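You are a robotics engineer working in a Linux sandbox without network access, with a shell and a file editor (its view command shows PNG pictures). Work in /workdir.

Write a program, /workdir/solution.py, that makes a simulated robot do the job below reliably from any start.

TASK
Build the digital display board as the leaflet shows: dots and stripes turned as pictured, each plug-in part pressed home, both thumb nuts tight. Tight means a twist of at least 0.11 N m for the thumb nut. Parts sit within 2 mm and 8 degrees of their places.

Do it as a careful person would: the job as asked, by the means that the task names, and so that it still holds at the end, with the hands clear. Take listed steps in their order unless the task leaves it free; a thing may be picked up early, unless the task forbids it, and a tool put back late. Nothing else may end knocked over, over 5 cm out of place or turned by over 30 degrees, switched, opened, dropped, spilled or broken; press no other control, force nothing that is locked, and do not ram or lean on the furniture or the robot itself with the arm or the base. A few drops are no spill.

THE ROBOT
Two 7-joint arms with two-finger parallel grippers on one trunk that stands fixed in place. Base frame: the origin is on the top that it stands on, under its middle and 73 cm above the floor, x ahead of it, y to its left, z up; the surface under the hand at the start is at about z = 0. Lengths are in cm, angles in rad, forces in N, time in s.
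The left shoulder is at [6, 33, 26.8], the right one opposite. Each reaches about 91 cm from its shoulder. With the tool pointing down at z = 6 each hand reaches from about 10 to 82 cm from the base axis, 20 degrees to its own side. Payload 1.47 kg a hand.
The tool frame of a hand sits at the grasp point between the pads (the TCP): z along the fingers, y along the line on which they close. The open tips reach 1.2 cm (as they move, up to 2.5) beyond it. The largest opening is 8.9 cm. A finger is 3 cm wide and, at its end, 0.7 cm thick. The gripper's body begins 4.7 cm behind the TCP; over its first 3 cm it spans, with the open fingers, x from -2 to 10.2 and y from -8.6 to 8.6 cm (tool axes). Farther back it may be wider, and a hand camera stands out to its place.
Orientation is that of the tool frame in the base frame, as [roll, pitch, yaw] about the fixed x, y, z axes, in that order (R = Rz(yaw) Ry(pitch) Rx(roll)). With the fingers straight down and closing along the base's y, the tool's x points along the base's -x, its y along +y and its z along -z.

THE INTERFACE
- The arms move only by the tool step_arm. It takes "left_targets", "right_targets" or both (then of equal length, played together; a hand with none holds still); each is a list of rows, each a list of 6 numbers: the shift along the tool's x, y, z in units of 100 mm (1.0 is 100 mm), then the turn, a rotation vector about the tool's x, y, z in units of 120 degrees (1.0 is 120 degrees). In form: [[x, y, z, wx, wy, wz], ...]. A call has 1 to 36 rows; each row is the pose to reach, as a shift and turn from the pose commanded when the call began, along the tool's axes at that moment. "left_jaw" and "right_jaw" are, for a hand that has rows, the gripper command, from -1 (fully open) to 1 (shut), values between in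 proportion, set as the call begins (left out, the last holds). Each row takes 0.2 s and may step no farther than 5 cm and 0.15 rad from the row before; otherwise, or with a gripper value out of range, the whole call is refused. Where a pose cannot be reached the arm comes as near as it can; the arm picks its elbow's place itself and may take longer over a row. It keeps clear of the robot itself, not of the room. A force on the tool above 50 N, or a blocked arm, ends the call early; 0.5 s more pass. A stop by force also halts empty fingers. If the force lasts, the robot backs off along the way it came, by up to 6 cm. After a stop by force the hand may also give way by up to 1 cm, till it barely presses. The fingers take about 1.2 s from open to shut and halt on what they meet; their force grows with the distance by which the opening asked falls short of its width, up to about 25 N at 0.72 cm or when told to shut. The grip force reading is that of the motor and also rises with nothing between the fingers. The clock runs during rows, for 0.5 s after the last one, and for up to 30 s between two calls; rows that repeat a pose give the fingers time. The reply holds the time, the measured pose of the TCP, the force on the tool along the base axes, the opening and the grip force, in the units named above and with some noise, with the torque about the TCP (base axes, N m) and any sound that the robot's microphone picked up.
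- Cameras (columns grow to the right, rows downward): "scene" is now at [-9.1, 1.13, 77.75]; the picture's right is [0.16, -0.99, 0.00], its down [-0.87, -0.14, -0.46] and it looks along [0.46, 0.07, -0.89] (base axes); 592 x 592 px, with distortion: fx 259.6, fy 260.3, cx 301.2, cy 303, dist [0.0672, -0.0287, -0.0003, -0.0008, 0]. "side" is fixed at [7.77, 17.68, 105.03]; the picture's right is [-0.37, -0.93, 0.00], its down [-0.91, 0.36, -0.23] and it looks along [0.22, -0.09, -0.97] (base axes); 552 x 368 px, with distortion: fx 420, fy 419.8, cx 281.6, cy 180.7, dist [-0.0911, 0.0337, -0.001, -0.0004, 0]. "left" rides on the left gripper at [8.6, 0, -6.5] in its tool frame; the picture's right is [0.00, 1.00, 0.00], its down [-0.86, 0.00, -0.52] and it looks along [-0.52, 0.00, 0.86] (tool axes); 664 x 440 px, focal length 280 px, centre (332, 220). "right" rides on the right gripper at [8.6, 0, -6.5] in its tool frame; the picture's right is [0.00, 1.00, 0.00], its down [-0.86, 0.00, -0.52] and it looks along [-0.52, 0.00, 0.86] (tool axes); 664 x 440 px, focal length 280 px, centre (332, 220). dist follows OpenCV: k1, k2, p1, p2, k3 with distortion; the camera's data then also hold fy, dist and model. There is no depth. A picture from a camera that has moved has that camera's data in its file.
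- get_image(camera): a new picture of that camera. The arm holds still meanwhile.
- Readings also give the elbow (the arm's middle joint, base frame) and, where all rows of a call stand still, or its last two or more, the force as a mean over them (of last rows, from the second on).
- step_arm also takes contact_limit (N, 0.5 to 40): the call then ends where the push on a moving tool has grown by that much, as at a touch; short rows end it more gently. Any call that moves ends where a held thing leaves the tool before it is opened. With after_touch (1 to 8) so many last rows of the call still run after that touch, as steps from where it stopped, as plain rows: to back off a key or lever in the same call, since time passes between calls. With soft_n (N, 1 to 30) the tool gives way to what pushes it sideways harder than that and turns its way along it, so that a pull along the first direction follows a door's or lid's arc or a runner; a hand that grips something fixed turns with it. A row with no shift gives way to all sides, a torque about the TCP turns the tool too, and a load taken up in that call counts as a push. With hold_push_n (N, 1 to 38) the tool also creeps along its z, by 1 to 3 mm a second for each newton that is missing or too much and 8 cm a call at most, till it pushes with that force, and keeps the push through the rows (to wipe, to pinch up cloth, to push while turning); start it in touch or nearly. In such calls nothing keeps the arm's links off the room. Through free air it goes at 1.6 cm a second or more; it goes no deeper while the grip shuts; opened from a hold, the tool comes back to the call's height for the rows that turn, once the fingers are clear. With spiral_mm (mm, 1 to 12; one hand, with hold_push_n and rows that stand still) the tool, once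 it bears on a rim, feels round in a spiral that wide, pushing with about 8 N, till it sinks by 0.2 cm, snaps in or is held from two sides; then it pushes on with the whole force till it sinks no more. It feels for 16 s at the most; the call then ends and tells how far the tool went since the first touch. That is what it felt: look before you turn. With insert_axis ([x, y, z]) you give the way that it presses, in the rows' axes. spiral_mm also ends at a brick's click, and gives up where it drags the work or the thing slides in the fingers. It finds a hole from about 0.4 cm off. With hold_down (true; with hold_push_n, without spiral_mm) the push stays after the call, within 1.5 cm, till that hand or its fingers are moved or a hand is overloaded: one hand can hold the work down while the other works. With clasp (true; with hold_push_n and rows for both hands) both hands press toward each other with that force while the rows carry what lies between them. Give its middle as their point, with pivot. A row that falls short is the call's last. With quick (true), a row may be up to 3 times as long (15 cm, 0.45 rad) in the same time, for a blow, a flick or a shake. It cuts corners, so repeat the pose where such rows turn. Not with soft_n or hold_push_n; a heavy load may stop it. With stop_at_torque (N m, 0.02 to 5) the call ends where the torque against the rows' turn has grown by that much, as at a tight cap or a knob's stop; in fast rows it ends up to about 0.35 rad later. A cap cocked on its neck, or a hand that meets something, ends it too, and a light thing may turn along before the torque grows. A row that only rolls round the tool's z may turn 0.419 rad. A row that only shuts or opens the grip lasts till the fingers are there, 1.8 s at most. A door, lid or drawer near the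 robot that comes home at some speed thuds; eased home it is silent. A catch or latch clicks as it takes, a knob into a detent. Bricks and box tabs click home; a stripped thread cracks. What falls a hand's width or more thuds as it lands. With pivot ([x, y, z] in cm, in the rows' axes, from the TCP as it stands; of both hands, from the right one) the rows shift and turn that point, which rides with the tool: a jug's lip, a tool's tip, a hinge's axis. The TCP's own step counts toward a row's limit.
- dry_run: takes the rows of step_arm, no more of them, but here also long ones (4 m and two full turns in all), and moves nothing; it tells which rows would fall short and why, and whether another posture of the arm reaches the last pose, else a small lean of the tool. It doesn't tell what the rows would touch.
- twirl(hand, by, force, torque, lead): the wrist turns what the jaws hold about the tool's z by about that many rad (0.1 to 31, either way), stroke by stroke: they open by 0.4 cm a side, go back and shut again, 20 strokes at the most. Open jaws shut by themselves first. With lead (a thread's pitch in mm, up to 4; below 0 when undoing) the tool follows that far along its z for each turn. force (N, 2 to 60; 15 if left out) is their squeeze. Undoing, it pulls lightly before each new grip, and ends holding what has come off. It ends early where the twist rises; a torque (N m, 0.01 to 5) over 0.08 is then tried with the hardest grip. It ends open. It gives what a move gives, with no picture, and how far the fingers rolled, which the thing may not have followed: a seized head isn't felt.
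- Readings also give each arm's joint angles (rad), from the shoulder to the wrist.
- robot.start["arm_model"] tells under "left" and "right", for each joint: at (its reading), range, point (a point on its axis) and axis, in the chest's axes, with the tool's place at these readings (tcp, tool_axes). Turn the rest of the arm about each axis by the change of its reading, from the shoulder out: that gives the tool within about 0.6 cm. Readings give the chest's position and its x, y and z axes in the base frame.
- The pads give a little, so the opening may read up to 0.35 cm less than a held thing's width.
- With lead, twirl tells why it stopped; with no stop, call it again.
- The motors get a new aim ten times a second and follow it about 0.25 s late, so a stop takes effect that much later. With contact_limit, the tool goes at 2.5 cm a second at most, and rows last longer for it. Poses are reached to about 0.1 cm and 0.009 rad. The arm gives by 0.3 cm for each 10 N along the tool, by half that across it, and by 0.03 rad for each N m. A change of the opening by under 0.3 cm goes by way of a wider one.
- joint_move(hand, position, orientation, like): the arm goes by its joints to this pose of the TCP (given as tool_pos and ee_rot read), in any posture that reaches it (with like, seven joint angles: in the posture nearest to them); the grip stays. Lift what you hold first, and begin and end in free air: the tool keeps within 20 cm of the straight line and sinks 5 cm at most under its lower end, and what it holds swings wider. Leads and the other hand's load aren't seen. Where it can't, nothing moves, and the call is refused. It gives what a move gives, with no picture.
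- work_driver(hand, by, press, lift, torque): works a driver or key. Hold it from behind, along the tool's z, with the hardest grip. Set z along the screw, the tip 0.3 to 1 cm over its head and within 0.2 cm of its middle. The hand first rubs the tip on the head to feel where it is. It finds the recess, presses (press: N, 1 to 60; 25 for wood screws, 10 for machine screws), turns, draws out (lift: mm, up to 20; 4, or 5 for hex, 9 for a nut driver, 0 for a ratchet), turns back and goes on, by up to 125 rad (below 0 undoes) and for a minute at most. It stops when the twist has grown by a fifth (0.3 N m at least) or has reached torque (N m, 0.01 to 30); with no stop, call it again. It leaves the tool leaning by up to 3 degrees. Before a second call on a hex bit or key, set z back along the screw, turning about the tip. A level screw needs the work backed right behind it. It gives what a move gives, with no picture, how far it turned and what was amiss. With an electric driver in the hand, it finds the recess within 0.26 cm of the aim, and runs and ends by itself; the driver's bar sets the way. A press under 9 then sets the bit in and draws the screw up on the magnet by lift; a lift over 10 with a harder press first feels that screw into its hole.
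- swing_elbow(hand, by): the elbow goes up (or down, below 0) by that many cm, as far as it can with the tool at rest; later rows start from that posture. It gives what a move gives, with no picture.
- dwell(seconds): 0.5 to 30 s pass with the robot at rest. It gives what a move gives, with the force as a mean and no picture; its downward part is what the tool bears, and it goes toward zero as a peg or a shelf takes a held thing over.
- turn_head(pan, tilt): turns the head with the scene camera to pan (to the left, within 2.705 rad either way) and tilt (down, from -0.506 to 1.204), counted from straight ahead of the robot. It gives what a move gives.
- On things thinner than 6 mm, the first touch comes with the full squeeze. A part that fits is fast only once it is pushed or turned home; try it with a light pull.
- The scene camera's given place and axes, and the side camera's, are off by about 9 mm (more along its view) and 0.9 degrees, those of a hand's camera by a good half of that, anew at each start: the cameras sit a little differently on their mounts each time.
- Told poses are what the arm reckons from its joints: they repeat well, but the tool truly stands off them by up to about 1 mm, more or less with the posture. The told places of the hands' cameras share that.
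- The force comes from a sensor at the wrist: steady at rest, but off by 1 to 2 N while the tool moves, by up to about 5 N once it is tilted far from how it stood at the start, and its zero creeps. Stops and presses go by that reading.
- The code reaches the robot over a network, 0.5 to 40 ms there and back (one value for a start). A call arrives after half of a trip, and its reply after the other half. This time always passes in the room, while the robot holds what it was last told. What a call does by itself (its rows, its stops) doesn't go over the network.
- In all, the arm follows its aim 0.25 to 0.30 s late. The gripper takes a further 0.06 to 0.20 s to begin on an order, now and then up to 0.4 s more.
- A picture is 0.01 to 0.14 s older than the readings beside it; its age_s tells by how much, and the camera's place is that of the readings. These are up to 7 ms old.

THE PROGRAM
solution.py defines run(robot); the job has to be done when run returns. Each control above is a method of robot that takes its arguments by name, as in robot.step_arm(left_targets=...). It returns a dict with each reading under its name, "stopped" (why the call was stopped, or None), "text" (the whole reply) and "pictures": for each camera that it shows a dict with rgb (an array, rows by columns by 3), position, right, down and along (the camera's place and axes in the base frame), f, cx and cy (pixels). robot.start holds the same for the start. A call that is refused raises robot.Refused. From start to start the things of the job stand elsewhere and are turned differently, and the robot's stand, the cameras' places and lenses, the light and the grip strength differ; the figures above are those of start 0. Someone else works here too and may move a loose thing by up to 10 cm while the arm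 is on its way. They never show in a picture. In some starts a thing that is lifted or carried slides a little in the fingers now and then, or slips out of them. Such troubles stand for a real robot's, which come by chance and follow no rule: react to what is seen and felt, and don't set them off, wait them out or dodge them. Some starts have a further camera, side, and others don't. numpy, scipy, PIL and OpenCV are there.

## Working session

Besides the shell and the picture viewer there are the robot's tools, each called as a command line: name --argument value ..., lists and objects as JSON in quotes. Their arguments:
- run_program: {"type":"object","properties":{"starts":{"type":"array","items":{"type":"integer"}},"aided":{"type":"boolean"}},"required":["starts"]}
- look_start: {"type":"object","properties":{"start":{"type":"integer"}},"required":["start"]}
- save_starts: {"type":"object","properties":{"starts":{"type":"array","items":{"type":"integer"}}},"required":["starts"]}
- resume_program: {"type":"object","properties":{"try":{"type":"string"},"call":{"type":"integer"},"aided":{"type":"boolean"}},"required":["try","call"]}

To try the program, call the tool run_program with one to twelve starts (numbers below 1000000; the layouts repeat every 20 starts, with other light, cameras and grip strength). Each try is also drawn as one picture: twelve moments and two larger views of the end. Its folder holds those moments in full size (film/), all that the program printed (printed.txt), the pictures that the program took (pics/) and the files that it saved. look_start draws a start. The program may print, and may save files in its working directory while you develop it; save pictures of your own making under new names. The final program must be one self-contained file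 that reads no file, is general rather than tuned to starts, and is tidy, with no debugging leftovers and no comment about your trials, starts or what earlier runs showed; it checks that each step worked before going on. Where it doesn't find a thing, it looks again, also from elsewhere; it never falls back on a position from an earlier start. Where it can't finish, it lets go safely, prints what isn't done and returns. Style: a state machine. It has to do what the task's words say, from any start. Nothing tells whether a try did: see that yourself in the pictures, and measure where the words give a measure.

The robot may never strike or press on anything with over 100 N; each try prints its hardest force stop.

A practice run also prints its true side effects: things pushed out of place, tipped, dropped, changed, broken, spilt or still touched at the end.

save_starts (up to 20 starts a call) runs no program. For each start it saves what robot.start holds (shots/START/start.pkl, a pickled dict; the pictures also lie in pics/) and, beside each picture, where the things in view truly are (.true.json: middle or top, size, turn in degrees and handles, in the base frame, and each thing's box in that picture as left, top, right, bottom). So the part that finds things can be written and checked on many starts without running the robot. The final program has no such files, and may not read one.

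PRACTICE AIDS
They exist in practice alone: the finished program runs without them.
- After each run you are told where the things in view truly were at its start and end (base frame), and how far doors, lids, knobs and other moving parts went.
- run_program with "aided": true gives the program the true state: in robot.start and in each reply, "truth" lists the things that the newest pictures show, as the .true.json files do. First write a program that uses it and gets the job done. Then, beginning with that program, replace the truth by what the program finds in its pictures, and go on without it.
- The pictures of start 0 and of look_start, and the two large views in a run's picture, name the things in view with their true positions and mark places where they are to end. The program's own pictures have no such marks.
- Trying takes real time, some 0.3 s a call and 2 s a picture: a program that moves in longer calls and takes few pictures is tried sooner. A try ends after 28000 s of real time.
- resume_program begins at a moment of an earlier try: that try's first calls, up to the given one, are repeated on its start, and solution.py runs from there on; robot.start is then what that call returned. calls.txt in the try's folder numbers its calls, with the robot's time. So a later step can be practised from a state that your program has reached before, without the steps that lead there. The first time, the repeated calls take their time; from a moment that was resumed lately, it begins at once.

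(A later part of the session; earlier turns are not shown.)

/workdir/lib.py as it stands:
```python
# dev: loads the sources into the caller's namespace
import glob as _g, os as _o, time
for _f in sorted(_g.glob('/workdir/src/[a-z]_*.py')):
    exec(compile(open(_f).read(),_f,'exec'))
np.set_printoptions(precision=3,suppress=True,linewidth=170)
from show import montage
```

```bash
cd /workdir; cat src/g_arm.py src/h_scene.py
```

```text
# ----------------------------------------------------------------------------
# Moving the arms
# ----------------------------------------------------------------------------

TALLEST, CRUISE_HEIGHT = 4.9, 8.5
ROOM_MARGIN, HAND_MARGIN, ARM_MARGIN = 1.2, 0.5, 2.0
JOINT_STRETCH = 0.7  # over a longer stretch the robot may choose a posture of its own
LEAST_AGILITY, LEAST_SLACK = 0.115, 0.06  # nearer to a singular posture or a joint's limit, the elbow may swing by itself
OPEN_AIR = np.array([36, 0, 20])
CAMERA_PLACE, CAMERA_TILT = np.array([8.6, 0, -6.4]), 31.2


class Trouble(Exception):
    """A step did not work; the state machine decides how to go on."""


class NoWay(Trouble):
    """An arm can't get to where it should be."""


class Slipped(Trouble):
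    """A part has left the fingers."""

    def __init__(self, arm):
        super().__init__("the part slipped out of the fingers")
        self.place = arm.pose[:3, 3]


def between(a, b, shift_step, turn_step, long_way=False):
    """Poses from a (left out) to b, evenly spaced. The turn about the vertical may go the long way round."""
    turn = b[:3, :3] @ a[:3, :3].T
    spin = np.arctan2(turn[1, 0] - turn[0, 1], turn[0, 0] + turn[1, 1])
    tip = rotvec(rot(Z, -np.degrees(spin)) @ turn)
    if long_way:
        spin -= np.copysign(2 * np.pi, spin)
    shift = b[:3, 3] - a[:3, 3]
    n = int(max(np.linalg.norm(shift) / shift_step, np.hypot(spin, np.linalg.norm(tip)) / turn_step)) + 1
    return [pose(a[:3, 3] + t * shift, rot(Z, np.degrees(t * spin)) @ twist(np.r_[0, 0, 0, t * tip])[:3, :3] @ a[:3, :3])
            for t in np.arange(1, n + 1) / n]


def through(poses, shift_step=3.5, turn_step=0.135):
    return [T for a, b in zip(poses, poses[1:]) for T in between(a, b, shift_step, turn_step)]


def hand_gap(room, poses):
    """The least gap between the room and the hand at any of the poses."""
    poses = np.reshape(poses, (-1, 4, 4))
    return (room.distance(HAND_BALLS[:, :3] @ poses[:, :3, :3].transpose(0, 2, 1) + poses[:, None, :3, 3]) - HAND_BALLS[:, 3]).min()


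def lowest(T, balls=HAND_BALLS):
    return (apply(T, balls[:, :3])[:, 2] - balls[:, 3]).min()


def outward(T):
    """A level step away from an arm's column that the fingertips at T are near; farther off it shrinks to nothing."""
    apart = min(apply(T, fingertip(1) * Z) * [1, 1, 0] - POSTS[1:], key=np.linalg.norm)
    return unit(apart) * np.clip((13.5 - np.linalg.norm(apart)) / 2.5, 0, 1)


def way_up(room, T, height=CRUISE_HEIGHT):
    """Poses from T to one where the whole hand is above that height; near a post they also lead away from it."""
    rise = max(0.0, height - lowest(T))
    apart = min(T[:3, 3] * [1, 1, 0] - POSTS, key=np.linalg.norm)
    if np.linalg.norm(apart) > 22 or rise == 0:
        return [T, shifted(T, rise * Z)]
    enough, ways = min(2 * HAND_MARGIN, hand_gap(room, T) - 0.1), []
    for first, away in product(np.minimum(rise, [2.5, np.clip(2.7 - lowest(T), 0.3, 2.5)]), (0, 3, 6, 9)):
        clear = shifted(T, first * (Z + outward(T)))
        way = [T, clear, shifted(clear, (rise - first) * Z + away * unit(apart))]
        ways.append((min(hand_gap(room, through(way, 1.0)) - enough, (hand_gap(room, way[2]) - 3) / 10), way))
        if ways[-1][0] > 0:
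            break
    return max(ways, key=lambda pair: pair[0])[1]


def looking(point, distance, side, lean, off=0.0):
    """The tool pose whose camera sees the point from that distance, `off` degrees from its axis away from the fingers."""
    R = downward(side, lean)
    ray = R @ rot(Y, off - CAMERA_TILT) @ Z
    return pose(np.asarray(point) - distance * ray - R @ CAMERA_PLACE, R)


class Arm:
    def __init__(self, rig, name):
        self.rig, self.name = rig, name
        self.chain = Chain(rig.reading["arm_model"][name], np.array(rig.reading["chest position"]))
        self.camera = Camera(rig.reading["pictures"][name], self.pose)
        self.aim = self.pose
        self.held, self.held_width = None, 0.0
        self.parked, self.out, self.unreached = None, True, []

    def _read(self, key):
        return np.array(self.rig.reading[f"{self.name}_{key}"], float)

    pose = property(lambda self: pose(self._read("tool_pos"), Rotation.from_euler("xyz", self._read("ee_rot")).as_matrix()))
    joints = property(lambda self: self._read("joint angles"))
    opening = property(lambda self: float(self._read("opening")))
    force = property(lambda self: self._read("ft_force"))
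    torque = property(lambda self: self._read("ft_torque"))
    other = property(lambda self: self.rig.arms["right" if self.name == "left" else "left"])

    def look(self):
        """A view from the hand's camera. The arm rests in free air then, so later moves count from where it truly stands."""
        self.aim = self.pose
        picture = self.rig.robot.get_image(camera=self.name)["pictures"][self.name]
        return View(picture, self.camera, self.pose, self.opening, self.balls_in_sight(), self.held)

    def holds(self, width):
        return width - min(0.35, 0.6 * width) < self.opening < width + 0.15

    def _check_grip(self):
        if self.held and not self.holds(self.held_width):
            raise Slipped(self)

    def balls_in_sight(self):
        """Spheres (x, y, z, radius) round what the camera may see of the arms."""
        centres, radii = self.spheres(self.joints)
        others, _ = self.other.spheres(self.other.joints)
        return np.vstack([np.c_[centres[0], radii][:-len(HAND_BALLS) - 4], np.c_[others[0], radii + 1.5]])

    # -- plain moves

    def follow(self, poses, width=None, rest=0, **options):
        """Go through the poses, one to a row. Tells why the robot stopped, if it did."""
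        poses, self.out = list(poses) + [poses[-1]] * rest, True
        if width is not None:
            options[f"{self.name}_jaw"] = float(np.clip(1 - 2 * width / FULL_OPENING, -1, 1))
        while poses:
            rows = []
            for T in poses[:36]:
                step = inv(self.aim) @ T
                turn = rotvec(step[:3, :3])
                if rows and np.linalg.norm(turn) > 2.9:
                    break
                rows.append([float(v) for v in np.r_[step[:3, 3] / 10, turn / np.radians(120)]])
            reply = self.rig.call("step_arm", **{f"{self.name}_targets": rows}, **options)
            stopped = reply["stopped"] or ("it fell short" if "out of reach" in reply["text"] else None)
            if stopped and "line" in stopped:
                line = through([self.aim, self.aim, *poses[:len(rows)]], 0.02)
                self.aim = min(line, key=lambda T: np.linalg.norm(T[:3, 3] - self._read("tool_pos")))
            else:
                self.aim = self.pose if stopped else poses[len(rows) - 1]
            poses = poses[len(rows):]
            self._check_grip()
            if stopped:
                return stopped
        return None

    def glide(self, *poses, step=3.5, **options):
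        return self.follow(through([self.aim, *poses], step), **options)

    def stay(self, rows=1, **options):
        return self.follow([self.aim] * rows, **options)

    # -- moves that keep clear of the room

    def spheres(self, q):
        centres, radii = self.chain.spheres(q)
        tools = self.chain.tool_at(q)
        hand = np.einsum("nab,kb->nka", tools[:, :3, :3], HAND_BALLS[:, :3]) + tools[:, None, :3, 3]
        return np.concatenate([centres, hand], 1), np.r_[radii, HAND_BALLS[:, 3]]

    def clearance(self, q):
        """The least gap, at each posture, to the room, the arm's own upper part and the other arm as it will stand by then."""
        centres, radii = self.spheres(q)
        gaps = self.rig.room.distance(centres) - radii
        links = slice(2, -len(HAND_BALLS))
        gap = np.minimum(gaps[:, links].min(1), gaps[:, links.stop:].min(1) + ROOM_MARGIN - HAND_MARGIN)
        gap = np.minimum(gap, self.rig.relief.under_balls(centres[:, links], radii[links]).min(1) + 0.5)
        wrist = links.stop - 3
        own = np.linalg.norm(centres[:, wrist:, None] - centres[:, None, :5], axis=-1) - radii[wrist:, None] - radii[:5]
        gap = np.minimum(gap, own.min((1, 2)) - 0.8)
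        other = self.other
        leaving = other is self.rig.busy and other.parked is not None and not other.held
        others, other_radii = other.spheres(other.parked if leaving else other.joints)
        apart = cdist(centres.reshape(-1, 3), others[0]).reshape(len(centres), len(radii), -1) - radii[:, None] - other_radii - ARM_MARGIN
        apart[:, links.stop:, links.stop:] += ARM_MARGIN
        return np.minimum(gap, apart.min((1, 2)))

    def headroom(self, T, width=None):
        """How far the hand at T, with what it holds, is above anything that may stand on the table."""
        tips = [*finger_ends(self.opening), *finger_ends(self.opening if width is None else width)]
        if self.held:
            tips += list(apply(self.held[1], self.held[0].shape.corners))
        return min(apply(T, tips)[:, 2].min(), lowest(T, HAND_BALLS[:-HAND_TIPS])) - TALLEST

    def track(self, q, poses):
        """The postures (n x rows x 7) that the arm takes along the poses from the postures q, and which get through."""
        q = np.atleast_2d(q)
        path, good = [], np.ones(len(q), bool)
        for T in poses:
            after, reached = self.chain.solve(np.tile(T, (len(q), 1, 1)), q, rounds=8)
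            good &= reached & (np.abs(after - q).max(1) < 0.8)
            path.append(after)
            q = after
            if not good.any():
                break
        return np.stack(path, 1), good

    def strain(self, q, poses):
        """How awkward it is to go through the poses from each of the postures q; infinite where it can't be done."""
        path, good = self.track(q, poses)
        if not good.any():
            return np.full(len(good), np.inf)
        gap, agility, slack = (measure(path.reshape(-1, 7)).reshape(len(path), -1).min(1)
                               for measure in (self.clearance, self.chain.agility, self.chain.slack))
        cost = (np.abs(path[:, -1, 2]) + 0.8 * np.abs(path[:, -1, 4]) + np.maximum(0, 5 - gap)
                + 8 * np.maximum(0, 0.2 - slack) + 25 * np.maximum(0, 0.22 - agility) + (path[:, -1, 5] < 0))
        return np.where(good & (gap > ROOM_MARGIN) & (agility > LEAST_AGILITY + 0.025) & (slack > LEAST_SLACK + 0.01), cost, np.inf)

    def best_postures(self, poses):
        """Postures above the first pose from which all the poses are reached, the easiest first, and their strain."""
        way = way_up(self.rig.room, poses[0])
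        q = self.chain.postures(poses[0]) if hand_gap(self.rig.room, poses) > HAND_MARGIN else np.zeros((0, 7))
        if len(q):
            path, good = self.track(q, through(way))
            q = path[good, -1]
        if not len(q):
            return q, np.zeros(0)
        cost = self.strain(q, way[-1:] + through([*way[::-1], *poses[1:]]))
        order = [i for i in np.argsort(cost) if np.isfinite(cost[i])]
        return q[order], cost[order]

    def reach_cost(self, *poses):
        for T, other in product(self.unreached, poses):
            apart = difference(T, other)
            if np.linalg.norm(apart[:2]) < 2 and abs(apart[2]) < 10 and np.linalg.norm(apart[3:]) < 0.3:
                return np.inf
        cost = self.best_postures(poses)[1]
        return cost[0] if len(cost) else np.inf

    def _safe(self, path):
        """Whether a path of postures keeps off singular ones, joint limits and the room, or at least comes no closer than it starts."""
        path = np.vstack([self.joints, path])
        limits = (self.chain.agility, LEAST_AGILITY, 0.005), (self.chain.slack, LEAST_SLACK, 0.005), (self.clearance, ROOM_MARGIN, 0.15)
        for measure, least, play in limits:
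            values = measure(path)
            if values.min() < min(least, values[0] - play):
                return False
        return True

    def _go(self, poses, **options):
        stopped = self.follow(poses, **options)
        if stopped or np.linalg.norm(self.pose[:3, 3] - poses[-1][:3, 3]) > 0.6:
            self.unreached.append(poses[-1])
            raise Trouble(f"the {self.name} arm did not get through: {stopped or 'it fell short'}")

    def rise(self):
        """Take the hand up above everything; on a slant where the elbow would else come near a wall."""
        way = way_up(self.rig.room, self.pose)
        if way[-1][2, 3] < self.pose[2, 3] + 0.3:
            return
        clear = shifted(self.pose, max(0.0, -self.headroom(self.pose)) * Z)
        slants = [[self.pose, clear, shifted(way[-1], rot(Z, turn) @ (far * X))] for far in (4, 8, 14) for turn in range(0, 360, 45)]
        for route in map(through, [way, *slants]):
            path, good = self.track(self.joints, route)
            if good[0] and self._safe(path[0]):
                return self._go(route)
        self._go(through(way, 0.5), contact_limit=10)

    def _route(self, target, then, width, limit):
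        """Poses to the target that leave the arm with a strain under the limit; over the top unless the straight way is free."""
        up, down = way_up(self.rig.room, self.pose), way_up(self.rig.room, target)[::-1]
        routes = [through(up) + between(up[-1], down[0], 3.5, 0.135, way) + through(down) for way in (False, True)]
        if min(self.headroom(T, width) for T in through([self.pose, self.pose, target], 1.5, 0.1)) > -0.15:
            routes.insert(0, through([self.pose, target]))
        onward = [target] + through([target, *then, *way_up(self.rig.room, [target, *then][-1])[1:]])
        for route in routes:
            path, good = self.track(self.joints, route)
            if good[0] and self._safe(path[0]) and self.strain(path[:, -1], onward)[0] < limit:
                return route
        return None

    def _take_up(self, postures, T):
        """Swing to one of the postures at T, or to one that leads there from the open."""
        way = through([T, shifted(T, 12 * unit(OPEN_AIR - T[:3, 3]))])
        paths, good = self.track(postures, way)
        return any(map(self._swing, [*postures, *[path[-1] for path in paths[good] if self._safe(path)]]))

    def travel(self, target, then=(), width=None):
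        """Go to the target, in a posture from which the poses `then` can be reached."""
        postures, costs = self.best_postures([target, *then])
        route = self._route(target, then, width, costs[0] + 1.2 if len(costs) else np.inf)
        if not route and len(postures):
            self.rise()
            down = way_up(self.rig.room, target)[::-1]
            route = through([self.pose, *down]) if self._take_up(postures[:4], down[0]) else self._route(target, then, width, np.inf)
        if not route:
            self.unreached += [target, *then]
            raise NoWay(f"the {self.name} arm finds no free way to {target[:3, 3].round(1)}")
        self._go(route, width=width, rest=1)

    def approach(self, target, then=(), width=None):
        """Go to a pose among the things on the table; the last stretch is slow and ends at a touch."""
        way = way_up(self.rig.room, target, lowest(target) - self.headroom(target, width))[::-1]
        self.travel(way[0], [*way[1:], *then], width)
        if way[0][2, 3] > target[2, 3] + 0.02:
            self._go(through(way, 0.5), contact_limit=6, rest=1)

    def travel_to_any(self, ways, width=None):
        """Go to the first pose of the handiest of the ways, each a list of poses, and give that way."""
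        turns = [np.linalg.norm(rotvec((inv(self.aim) @ way[0])[:3, :3])) for way in ways]
        costs = np.array([self.reach_cost(*way) for way in ways]) + turns
        for i in np.argsort(costs)[:min(4, np.isfinite(costs).sum())]:
            try:
                self.travel(ways[i][0], ways[i][1:], width)
                return ways[i]
            except NoWay:
                pass
        raise NoWay(f"the {self.name} arm reaches none of the places that it should go to")

    def park(self, places):
        """Get out of the other arm's way, in the same posture each time."""
        self.rise()
        if self.parked is None or not self._swing(self.parked):
            self.travel_to_any([[T] for T in places])
            self.parked = self.joints
        self.out = False

    def _airy(self, postures):
        """Whether the way by the joints through the postures keeps its distance and stays above the things on the table."""
        path = np.vstack([np.linspace(a, b, 2 + int(np.abs(b - a).max() / 0.08)) for a, b in zip([self.joints, *postures], postures)])
        centres, radii = self.spheres(path)
        return self._safe(path) and (centres[:, :, 2] - radii).min() > CRUISE_HEIGHT - 2.5

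    def _swing(self, goal):
        """Change to a posture by the joints, straight or by way of postures with the hand in the open."""
        middle = (self.joints + goal) / 2
        raised = middle - [0, 0.3, 0, 0.1, 0, 0, 0]
        ahead = np.r_[self.chain.postures(pose(self.chain.shoulder + [30, -0.15 * self.chain.shoulder[1], -3], downward(0)))[0, :6], middle[6]]
        detours = np.linspace(self.joints, ahead, 40) + RANDOM.normal(0, 0.3, (40, 7))
        ways = [[goal], [raised, goal], [ahead, goal]]
        for base, roll in product((middle, ahead), sorted((0, 2.7, -2.7), key=lambda roll: abs(roll - middle[4]))):
            wrists = [(wrist[4] * near + roll * (1 - near), np.copysign(0.8, wrist[5])) for wrist, near in ((self.joints, 1), (self.joints, 0), (goal, 0), (goal, 1))]
            ways.append([np.r_[base[0], -0.65, base[2], 2.3, wrist, middle[6]] for wrist in wrists] + [goal])
        ways += [[q, *rest] for q in detours for rest in ([goal], [ahead, goal]) if self.chain.slack(q) > 0.1]
        refusals = 0
        for way in ways:
            stops = np.vstack([np.linspace(a, b, 2 + int(np.abs(b - a)[:6].max() / JOINT_STRETCH))[1:] for a, b in zip([self.joints, *way], way)])
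            if refusals < 3 and self._airy(stops):
                try:
                    for q in stops:
                        self._joint_move(q)
                    return True
                except self.rig.robot.Refused:
                    refusals += 1
        return False

    def _joint_move(self, q):
        T, self.out = self.chain.tool_at(q)[0], True
        reply = self.rig.call("joint_move", hand=self.name, position=T[:3, 3].tolist(), like=q.tolist(),
                              orientation=Rotation.from_matrix(T[:3, :3]).as_euler("xyz").tolist())
        self.aim = self.pose if reply["stopped"] else T
        self._check_grip()
        if reply["stopped"] or np.abs(self.joints - q).max() > JOINT_STRETCH:
            raise Trouble(f"the {self.name} arm did not take its posture: {reply['stopped']}")


class Rig:
    """The robot with its latest readings, and the room as far as it is known."""

    def __init__(self, robot):
        self.robot, self.reading = robot, robot.start
        self.room = self.relief = self.busy = None
        self.snaps = 0
        self.arms = {name: Arm(self, name) for name in ("left", "right")}

    def call(self, control, **arguments):
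        self.reading = getattr(self.robot, control)(**arguments)
        self.snaps += bool(re.search(r"heard:.*snap", self.reading["text"]))
        return self.reading

# ----------------------------------------------------------------------------
# Finding the fixtures
# ----------------------------------------------------------------------------

FACING_ROBOT = rot(Z, -90)
PLAN_STEP = 0.5
PLAN = np.stack(np.meshgrid(np.arange(-5, 70, PLAN_STEP), np.arange(-65, 60, PLAN_STEP), [0.0], indexing="ij"), -1)[:, :, 0]


def rough_board(pictures):
    """Where pictures of any camera show a green board with a navy rim, or None."""
    green, navy, bare = np.zeros((3, *PLAN.shape[:2]), np.float32)
    for picture in pictures:
        local = apply(inv(told_pose(picture)), PLAN + 1.3 * Z)
        flat = local[..., :2] / np.maximum(local[..., 2:], 1)
        square = np.sum(flat ** 2, -1, keepdims=True)
        k1, k2 = picture.get("dist", (0, 0))[:2]
        pixels = flat * (1 + k1 * square + k2 * square ** 2) * picture["f"] + [picture["cx"], picture["cy"]]
        pixels = np.where((square < 2.2) & (local[..., 2:] > 1), pixels, -9).astype(np.float32)
        colour = log_colour(np.asarray(picture["rgb"]))
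        a, b = cv2.split(cv2.remap(colour[..., :2] - colour_cast(colour), pixels, None, cv2.INTER_LINEAR))
        green += (a < -0.15) & (b > 0.05)
        navy += (a < -0.08) & (b < -0.15)
        bare += (a > 0.13) & (b > 0.18)

    def within(layer, length, width):
        size = int(length / PLAN_STEP) | 1, int(width / PLAN_STEP) | 1
        return cv2.boxFilter(layer, -1, size, normalize=False, borderType=cv2.BORDER_CONSTANT) * PLAN_STEP ** 2

    score = (2 * within(green, 19, 12) - within(green, 29, 20) + 2 * (within(navy, 24, 14) - within(navy, 17, 10))
             - within(bare, 22, 12))
    return pose(PLAN.reshape(-1, 3)[score.argmax()], FACING_ROBOT) if score.max() > 25 else None


def evidence(views, paint, z):
    """For each point of the plan at the height z, how much better the paint explains it than what is known so far."""
    total, count = np.zeros((2, *PLAN.shape[:2]), np.float32)
    for view in views:
        at = view.offsets(view.project(PLAN + z * Z))
        bins = view.bins.ravel()[at]
        weight = (bins != BLIND) * (20 / np.linalg.norm(PLAN - view.eye[:3, 3], axis=2)) ** 4
        total += weight * (view.ground.ravel()[at] - COSTS[look_of(paint, 1), bins])
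        count += weight
    return total / (count + 0.05)


def seek(views, shape, headings=range(0, 360, 5)):
    """Where a large thing stands on the table, and the share of its edges that are found there."""
    points, areas, paints = shape.skin(0.5)
    low = (areas[:, 2] > 0) & (points[:, 2] < 4)
    layers = {layer: evidence(views, *layer) for layer in set(zip(paints[low], np.round(points[low, 2] + 0.01)))}
    half = int(np.linalg.norm(points[low], axis=1).max() / PLAN_STEP) + 6
    starts = []
    for degrees in headings:
        cells = np.round(points @ rot(Z, degrees)[:2].T / PLAN_STEP).astype(int) + half
        score = 0
        for (paint, z), layer in layers.items():
            stencil = np.zeros((2 * half + 1, 2 * half + 1), np.float32)
            chosen = low & (paints == paint) & (np.round(points[:, 2] + 0.01) == z)
            np.add.at(stencil, tuple(cells[chosen].T), areas[chosen, 2])
            stencil -= 0.8 * cv2.GaussianBlur(stencil, (0, 0), 3)
            score = score + cv2.filter2D(layer, -1, stencil, borderType=cv2.BORDER_CONSTANT)
        starts.append((score.max(), pose(PLAN.reshape(-1, 3)[score.argmax()], rot(Z, degrees))))
    fits = []
    for _ in range(2):
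        if starts:
            T = max(starts, key=lambda start: start[0])[1]
            starts = [start for start in starts if angle_between(start[1][:3, 0], T[:3, 0]) > 45]
            near = sorted(views, key=lambda view: -view.sees(apply(T, points[low][::7])).sum())[:5]
            T = climb(lambda poses: likeness(near, shape, poses, 0.6)[0], T, T[:3, 3], level(0.5, 0.04), 6, 60)
            fits.append(snug(near, shape, T, level(0.3, 0.02), (5, 3, 2, 1.5)))
    return max(fits, key=lambda fit: fit[1])
```

```bash
cd /workdir; grep -l SWING runs/047_*/log.txt; grep -n -E "SWING|leant|blocked" runs/047_*/log.txt | cut -c1-260 | head -20; cat exp/log.py; cat lg.sh; cat exp/rv.py
```

```text
runs/047_start500/log.txt
runs/047_start503/log.txt
runs/047_start505/log.txt
runs/047_start506/log.txt
runs/047_start507/log.txt
runs/047_start509/log.txt
runs/047_start512/log.txt
runs/047_start513/log.txt
runs/047_start514/log.txt
runs/047_start515/log.txt
runs/047_start517/log.txt
runs/047_start518/log.txt
runs/047_start500/log.txt:367:   #269 498 st l22  p=[36.39,-3.47,8.08] F=[-0.5,-0.5,-0.1] w=3.4   SWING 0.09 [0.9, 0.24, -0.03, 2.21, 0.01, 0.7, 2.44] -> [0.99, 0.237, -0.117, 2.206, 0.047, 0.702, 2.412]
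runs/047_start500/log.txt:399:   #290 537 st l13  p=[36.4,2.22,8.79] F=[0.1,-0.2,-0.6] w=3.4   SWING 0.08 [2.29, -0.44, -1.68, 2.58, -0.34, 0.31, -0.7] -> [2.281, -0.471, -1.682, 2.578, -0.419, 0.321, -0.648]
runs/047_start500/log.txt:491:   #356 653 st l21  p=[20.36,-20.08,7.55] F=[-0.4,0.1,0.1] w=1.51   SWING 0.09 [1.26, 0.45, 0.05, 1.9, -0.03, 0.79, 1.33] -> [1.346, 0.456, -0.042, 1.897, 0.024, 0.791, 1.292]
runs/047_start500/log.txt:552:   #404 741 st r3 jaw=-0.0 p=[28.74,-39.21,7.21] F=[-0.3,0.0,0.3] w=4.47   SWING 0.11 [-1.61, 0.18, 0.5, 2.75, 0.86, 1.26, -2.89] -> [-1.719, 0.194, 0.602, 2.747, 0.845, 1.241, -2.873]
runs/047_start500/log.txt:609:   #445 819 st l23 jaw=-1.0 p=[42.37,7.46,11.0] F=[-0.5,0.4,-0.4] w=8.84   SWING 0.09 [0.94, 0.1, -0.33, 2.3, 0.05, 0.75, -0.65] -> [0.85, 0.094, -0.239, 2.3, 0.033, 0.752, -0.641]
runs/047_start500/log.txt:610:   #446 823 st l18 jaw=-1.0 p=[49.86,7.53,7.42] F=[-0.3,0.2,-0.7] w=8.84   SWING 0.08 [0.61, 0.34, -0.08, 2.09, 0.05, 0.72, -2.73] -> [0.684, 0.342, -0.166, 2.084, 0.087, 0.719, -2.761]
runs/047_start500/log.txt:632:   #462 850 st l18 lim=9.0 p=[31.9,2.63,4.9] F=[-0.2,-0.3,-2.6] w=1.99 row 15: touch heard: snap SWING 0.10 [0.75, 0.11, 0.11, 2.51, -0.02, 0.53, 0.88] -> [0.852, 0.112, 0.012, 2.505, 0.0, 0.527, 0.86]
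runs/047_start500/log.txt:1184:   #843 1524 st l6 jaw=1.0 p=[39.29,22.42,12.63] F=[-0.2,0.7,-0.4] w=0.0   SWING 0.10 [0.61, -0.23, -0.09, 2.63, -0.63, 0.84, 2.02] -> [0.712, -0.232, -0.185, 2.628, -0.653, 0.859, 2.042]
runs/047_start500/log.txt:1269:   #909 1655 st r6 jaw=0.44 p=[21.45,-10.34,7.33] F=[0.0,0.1,0.0] w=2.44   SWING 0.97 [0.29, -0.85, 1.78, 2.98, -0.48, 0.55, 2.38] -> [0.796, 0.12, 0.972, 2.873, -1.332, 1.319, 2.957]
runs/047_start500/log.txt:1270:   #910 1657 st r7 lim=6 p=[21.49,-10.25,4.74] F=[0.0,-0.4,-0.3] w=2.44   SWING 0.31 [0.84, 0.31, 0.9, 2.83, -1.42, 1.43, 3.06] -> [1.143, 0.255, 0.606, 2.827, -1.395, 1.339, 3.06]
runs/047_start500/log.txt:1274:   #913 1661 st r10 lim=4 p=[21.36,-10.22,2.45] F=[0.3,0.0,-0.4] w=2.44   SWING 1.30 [1.14, 0.27, 0.6, 2.82, -1.4, 1.35, 3.07] -> [2.445, 0.398, -0.627, 2.805, -1.246, 0.963, 3.054]
runs/047_start500/log.txt:1546:   #1106 1996 st l23 jaw=-1.0 p=[23.86,-6.53,11.01] F=[-1.2,0.4,-0.3] w=8.88   SWING 0.08 [1.26, 0.06, -0.11, 2.34, 0.01, 0.74, 0.17] -> [1.178, 0.059, -0.031, 2.342, 0.002, 0.742, 0.173]
runs/047_start500/log.txt:2326:   #1570 2953 st l10 lim=4 p=[31.81,-1.18,5.14] F=[-1.2,1.2,0.8] w=2.21 row 10: touch  SWING 0.09 [1.04, 0.18, -0.11, 2.4, 0.05, 0.56, 0.72] -> [1.127, 0.183, -0.199, 2.4, 0.075, 0.562, 0.698]
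runs/047_start503/log.txt:784:   #587 1075 st l4  p=[14.49,10.27,6.12] F=[0.0,0.3,0.3] w=8.88   SWING 0.11 [0.46, -0.68, 0.97, 2.98, 0.83, 0.78, 2.22] -> [0.548, -0.616, 0.862, 2.991, 0.724, 0.719, 2.292]
runs/047_start503/log.txt:870:   #651 1188 st r4  p=[22.36,-47.77,7.38] F=[-0.6,-0.2,0.7] w=8.88   SWING 0.08 [-0.24, -0.75, -0.68, 3.06, -0.63, 0.82, -2.93] -> [-0.173, -0.785, -0.763, 3.053, -0.71, 0.85, -2.873]
runs/047_start505/log.txt:277:   #203 395 st r6 lim=6 p=[36.22,-3.54,6.07] F=[0.0,0.1,0.3] w=3.4   SWING 0.10 [0.99, 0.14, -0.21, 2.42, 0.05, 0.58, -0.84] -> [1.093, 0.147, -0.316, 2.421, 0.08, 0.579, -0.859]
runs/047_start505/log.txt:296:   #217 420 st l4  p=[24.26,20.7,7.34] F=[-0.3,0.1,0.5] w=8.88   SWING 0.09 [0.3, -0.68, 0.43, 3.08, 0.39, 0.74, 2.96] -> [0.227, -0.702, 0.522, 3.075, 0.476, 0.757, 2.904]
runs/047_start505/log.txt:301:   #219 422 st l2  p=[24.29,20.78,10.9] F=[-0.3,0.1,0.2] w=8.88   SWING 0.10 [0.22, -0.85, 0.47, 3.03, 0.42, 0.95, 2.9] -> [0.126, -0.883, 0.574, 3.018, 0.522, 0.986, 2.829]
runs/047_start505/log.txt:554:   #399 765 st l7 lim=6 p=[42.94,44.09,4.84] F=[0.4,0.3,0.3] w=1.88   SWING 0.09 [-0.41, 0.2, -0.3, 2.69, 1.77, 1.03, -2.83] -> [-0.499, 0.195, -0.218, 2.688, 1.761, 1.016, -2.836]
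runs/047_start505/log.txt:674:   #492 949 st l22 jaw=1.0 p=[31.86,-1.22,11.04] F=[0.0,0.3,-0.3] w=0.0   SWING 0.12 [1.31, 0.02, -0.38, 2.41, -0.02, 0.67, 0.37] -> [1.194, 0.016, -0.264, 2.41, -0.021, 0.665, 0.374]

import pickle as _pickle, time as _time, io as _io, os as _os, traceback as _tb, builtins as _b
_LOG=[None]
def note(*a):
    with open('log.txt','a') as f: _b.print('  .',*a,file=f)
def print(*a,**k):
    _b.print(*a,**k)
    with open('log.txt','a') as f: _b.print('!!',*a,file=f)
_SHORT={'digit module':'digit','colon module':'colon','orange relay':'relay','buzzer module':'buzzer','white fuse':'fuse','coin cell':'cell','white spacer':'spacer','red window pane':'pane'}
class Logged:
    """dev only: logs every call, keeps the data of every picture"""
    def __init__(s,robot):
        s._r=robot; s.start=dict(robot.start)
        if 'arm_model' not in s.start:
            s.start['arm_model']=_pickle.load(open('/workdir/shots/0/start.pkl','rb'))['arm_model']
        s.start['pictures']=dict(s.start.get('pictures') or {})
        for k in ('left','right'):
            if k not in s.start['pictures']: s.start['pictures'][k]=robot.get_image(camera=k)['pictures'][k]
        _pickle.dump({k:v for k,v in s.start.items()},open('start.pkl','wb'))
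        s.Refused=robot.Refused; s.meta=[]; s.last=robot.start; s.tag=''; s.n=0; s.job=None; s.err=''
    def say(s,*a):
        with open('log.txt','a') as f: _b.print(*a,file=f)
    def __getattr__(s,name):
        def f(**kw):
            try: r=getattr(s._r,name)(**kw)
            except s.Refused as e:
                s.say('   REFUSED',name,e,*([s.last[kw['hand']+'_joint angles'],np.round(kw['like'],2).tolist(),np.round(kw['position'],1).tolist()] if 'like' in kw else [])); raise
            s.n+=1
            if name=='get_image':
                c=kw['camera']; p=dict(r['pictures'][c]); p.pop('rgb'); L=s.last; a=s.job and s.job.rig.arms.get(c)
                s.meta.append(dict(p,cam=c,tag=s.tag,call=s.n,T={k:pose(L[k+'_tool_pos'],Rotation.from_euler('xyz',L[k+'_ee_rot']).as_matrix()) for k in ('left','right')},w={k:L[k+'_opening'] for k in ('left','right')},q={k:L[k+'_joint angles'] for k in ('left','right')},truth=r.get('truth'),
                    held=a and a.held and (a.held[0].name,a.held[1]),other_held=a and a.other.held and (a.other.held[0].name,a.other.held[1]),state=s.state))
                _pickle.dump(s.meta,open('meta.pkl','wb')); s.say(f'   #{s.n} pic {len(s.meta)-1} {c}',s.err)
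            elif 't' in r:
                sw=''
                if name=='step_arm' and s.job:
                    h='left' if 'left_targets' in kw else 'right'; a=s.job.rig.arms[h]; q0=np.array(s.last[h+'_joint angles']); q1=np.array(r[h+'_joint angles'])
                    Ts=[a.aim@pose(10*np.array(x[:3]),Rotation.from_rotvec(np.radians(120)*np.array(x[3:])).as_matrix()) for x in kw[h+'_targets']]
                    end=pose(r[h+'_tool_pos'],Rotation.from_euler('xyz',r[h+'_ee_rot']).as_matrix())
                    n=int(np.argmin([np.linalg.norm(difference(T,end)*[1,1,1,20,20,20]) for T in Ts]))
                    path=a.track(q0,Ts[:n+1]+[end])[0][0]; d=np.abs(path[-1]-q1)[:5].max()
                    s.__dict__.setdefault('sw',[]).append((s.n,h,q0,path,q1,'contact_limit' in kw,r['stopped']))
                    if d>0.08: sw=f'SWING {d:.2f} {path[-1].round(2).tolist()} -> {q1.tolist()}'
                    if s.n%20==0 or sw: _pickle.dump(s.sw,open('swings.pkl','wb'))
                s.last=r; h=kw.get('hand') or ('left' if 'left_targets' in kw else 'right' if 'right_targets' in kw else s.__dict__.get('h','right')); s.h=h
                extra=[l for l in r['text'].split('\n') if not l.startswith(('t:','left_','right_','chest','head','left joints','right joints','hardest'))]
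                o=' '.join(f"{k.split('_')[-1][:3]}={round(v,2) if isinstance(v,float) else v}" for k,v in kw.items() if not k.endswith('targets') and k not in ('hand','position','orientation','like'))
                if 'like' in kw: o+=f"dq={np.abs(np.array(kw['like'])-r[h+'_joint angles']).max():.2f}"
                st=(r['stopped'] or '').replace('; the commanded pose is now the measured one','').replace(f' ({h} hand)','').replace('stopped in ','').split('; the comm')[0].replace('the force on the tool changed by as much as was asked','touch')
                s.say(f"   #{s.n} {r['t']:.0f} {name[:2]} {h[0]}{len(kw.get(h+'_targets',[]))} {o} p={r[h+'_tool_pos']} F={r[h+'_ft_force']} w={r[h+'_opening']}".replace(', ',','),st,' | '.join(x for x in extra if x!=r['stopped'] and not x.startswith('stopped')),sw)
            return r
        return f
def _named():
    d={'BOARD':BOARD,'FOAM':FOAM,'RACK':RACK,'LEAFLET':LEAFLET,'BARE':BARE}
    d.update({'K'+k:v for k,v in KINDS.items()}); d.update({'S'+x.label:x for x in SEATS}); return d
def _save(job,state,f):
    """the job's state as plain data"""
    t=job.table; names={id(v):k for k,v in _named().items()}
    P=lambda p:(p.kind.name,p.pose,p.leaning,p.score,p.match,p.share,p.inspected)
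    m=job.move
    _pickle.dump(dict(state=state.name,fix={names[id(k)]:v for k,v in t.fixtures.items()},loose=[P(p) for p in t.loose],seated={k.label:v for k,v in t.seated.items()},
        cam={a.name:(a.camera.error,a.camera.casts,a.camera.told_mount,a.aim,a.held and (a.held[0].name,a.held[1]),a.held_width,a.parked,a.out) for a in job.arms},busy=job.rig.busy.name,seat=job.seat and job.seat.label,
        part=job.part and P(job.part),part_i=t.loose.index(job.part) if job.part in t.loose else None,move=m and dict(vars(m),arm=m.arm.name),hints=job.hints,setbacks=job.setbacks,moves=job.moves,snapped=job.snapped,pressed=job.pressed,
        reading={k:v for k,v in job.rig.reading.items() if k not in ('pictures','truth')}),open(f,'wb'))
def _restore(job,f):
    d=_pickle.load(open(f,'rb')); N=_named(); t=job.table=Table(d['fix']['BOARD']); t.fixtures={N[k]:v for k,v in d['fix'].items()}
    P=lambda p:Part(KINDS[p[0]],*p[1:])
    t.loose=[P(p) for p in d['loose']]; t.seated={N['S'+k]:v for k,v in d['seated'].items()}
    for a in job.arms:
        a.camera.error,a.camera.casts,a.camera.told_mount,a.aim,h,a.held_width,a.parked,a.out=(*d['cam'][a.name],a.name==d['busy'])[:8]; a.held=h and (KINDS[h[0]],h[1]); job.board_views[a]=[]
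    job.rig.busy=job.rig.arms[d['busy']]; job.seat=d['seat'] and N['S'+d['seat']]
    job.part=t.loose[d['part_i']] if d['part_i'] is not None else d['part'] and P(d['part'])
    job.move=d['move'] and Move(**dict(d['move'],arm=job.rig.arms[d['move']['arm']]))
    job.hints,job.setbacks,job.moves,job.snapped=d['hints'],d['setbacks'],d['moves'],d['snapped']; job.pressed=d.get('pressed',False)
    job.update_room(); return State[d['state']],d
def _leans(T): R=T[:3,:3]; return f'{heading(R[:,0]):.0f}/{np.degrees(np.arctan2(R[2,0],-R[2,2])):.0f}/{np.degrees(np.arcsin(R[2,1])):.0f}'
_look=Arm.look
def _noted_look(a):
    d=difference(a.pose,a.aim); a.rig.robot.err=f'e={d[:3].round(2)} {(1000*d[3:]).round().astype(int)}'; return _look(a)
Arm.look=_noted_look
RESUME=None
def run(robot):
    cv2.setNumThreads(1); _os.makedirs('st',exist_ok=True)
    rb=Logged(robot); job=rb.job=Job(rb); state=State.FIND_BOARD; k=0; cpu={}
    stop=None
    if RESUME:
        def off(x): r=_pickle.load(open(x[0],'rb'))['reading']; return sum(np.abs(np.array(r[k+'_tool_pos'])-robot.start[k+'_tool_pos']).sum() for k in ('left','right'))+abs(r['t']-robot.start['t'])/100
        f,stop=min(RESUME,key=off); state,_=_restore(job,f)
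    while state is not State.DONE:
        rb.state=k; rb.tag=f"{state.name} {job.seat.label if job.seat else ''}"; m=job.move
        if job.table and len(job.board_views)==2: _save(job,state,f'st/{k}.pkl')
        rb.say(f'[{k}] call {rb.n} {rb.tag}',f'{m.arm.name} cost {m.cost:.1f} w {m.width:.1f} gap {m.gap} {_leans(m.start@m.hold)} > {_leans(m.goal@m.hold)} seats={m.seats} at {m.start[:3,3].round(1)}' if state is State.PICK else '')
        t=_time.process_time(); name=state.name
        try: state=job.step(state)
        except Exception:
            print('CRASH in',rb.tag,_tb.format_exc()[-700:]); break
        cpu[name]=cpu.get(name,0)+_time.process_time()-t; k+=1
        if stop and state is State.CHOOSE and any(x.label==stop for x in job.table.seated): break
    rb.say('cpu',{k:round(v) for k,v in cpu.items()})
    _b.print('t',rb.last['t'],'pics',len(rb.meta),'cpu',round(sum(cpu.values())),'MB',__import__('resource').getrusage(0).ru_maxrss//1024)
#!/bin/bash
# lg.sh RUN START FROM_STATE TO_STATE : part of a log
f=$(printf 'runs/%03d_start%s/log.txt' $1 $2)
sed -n "/^\[$3\] /,/^\[$4\] /p" $f | cut -c1-${5:-190}
"""dev: rebuild views and job state of a logged run"""
from data import *
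exec(open('/workdir/exp/log.py').read().split('RESUME=None')[0].split('_look=Arm.look')[0].replace('def print(','def _p(').replace('def note(','def _n('))
def note(*a): print('  .',*a)
class FakeRobot:
    Refused=type('Refused',(Exception,),{})
    def __init__(s,st): s.start=st
def job_at(run,start,k):
    d=rundir(run,start); st=pickle.load(open(d+'/start.pkl','rb')); job=Job(FakeRobot(st))
    state,data=_restore(job,f'{d}/st/{k}.pkl'); job.rig.reading=dict(job.rig.reading,**data['reading']); job.update_room(); return job
_M={}
def metas(run,start):
    if (run,start) not in _M:
        d=rundir(run,start); meta=pickle.load(open(d+'/meta.pkl','rb'))
        files=[f for f in sorted(glob.glob(d+'/pics/*.png'),key=lambda f:int(os.path.basename(f).split('_')[0])) if not os.path.basename(f).startswith('000')]
        for m,f in zip(meta,files[len(files)-len(meta):]): m['file']=f
        _M[run,start]=meta
    return _M[run,start]
def view_at(run,start,i,job=None):
    m=dict(metas(run,start)[i]); m['rgb']=cv2.imread(m['file'])[:,:,::-1].copy()
    job=job or job_at(run,start,max(m["state"],3 if os.path.exists(rundir(run,start)+"/st/3.pkl") else 0)); R=dict(job.rig.reading); keep=job.rig.reading; job.rig.reading=R
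    for k in ('left','right'): R[k+'_joint angles']=m['q'][k]
    a=job.rig.arms[m['cam']]; v=View(m,a.camera,m['T'][m['cam']],m['w'][m['cam']],a.balls_in_sight(),m['held'] and (KINDS[m['held'][0]],m['held'][1])); v.m=m
    job.rig.reading=keep
    return job,v
import lib; lib.note=note
def _leans(T): R=T[:3,:3]; return f'{heading(R[:,0]):.0f}/{np.degrees(np.arctan2(R[2,0],-R[2,2])):.0f}/{np.degrees(np.arcsin(R[2,1])):.0f}'
leans=_leans
```

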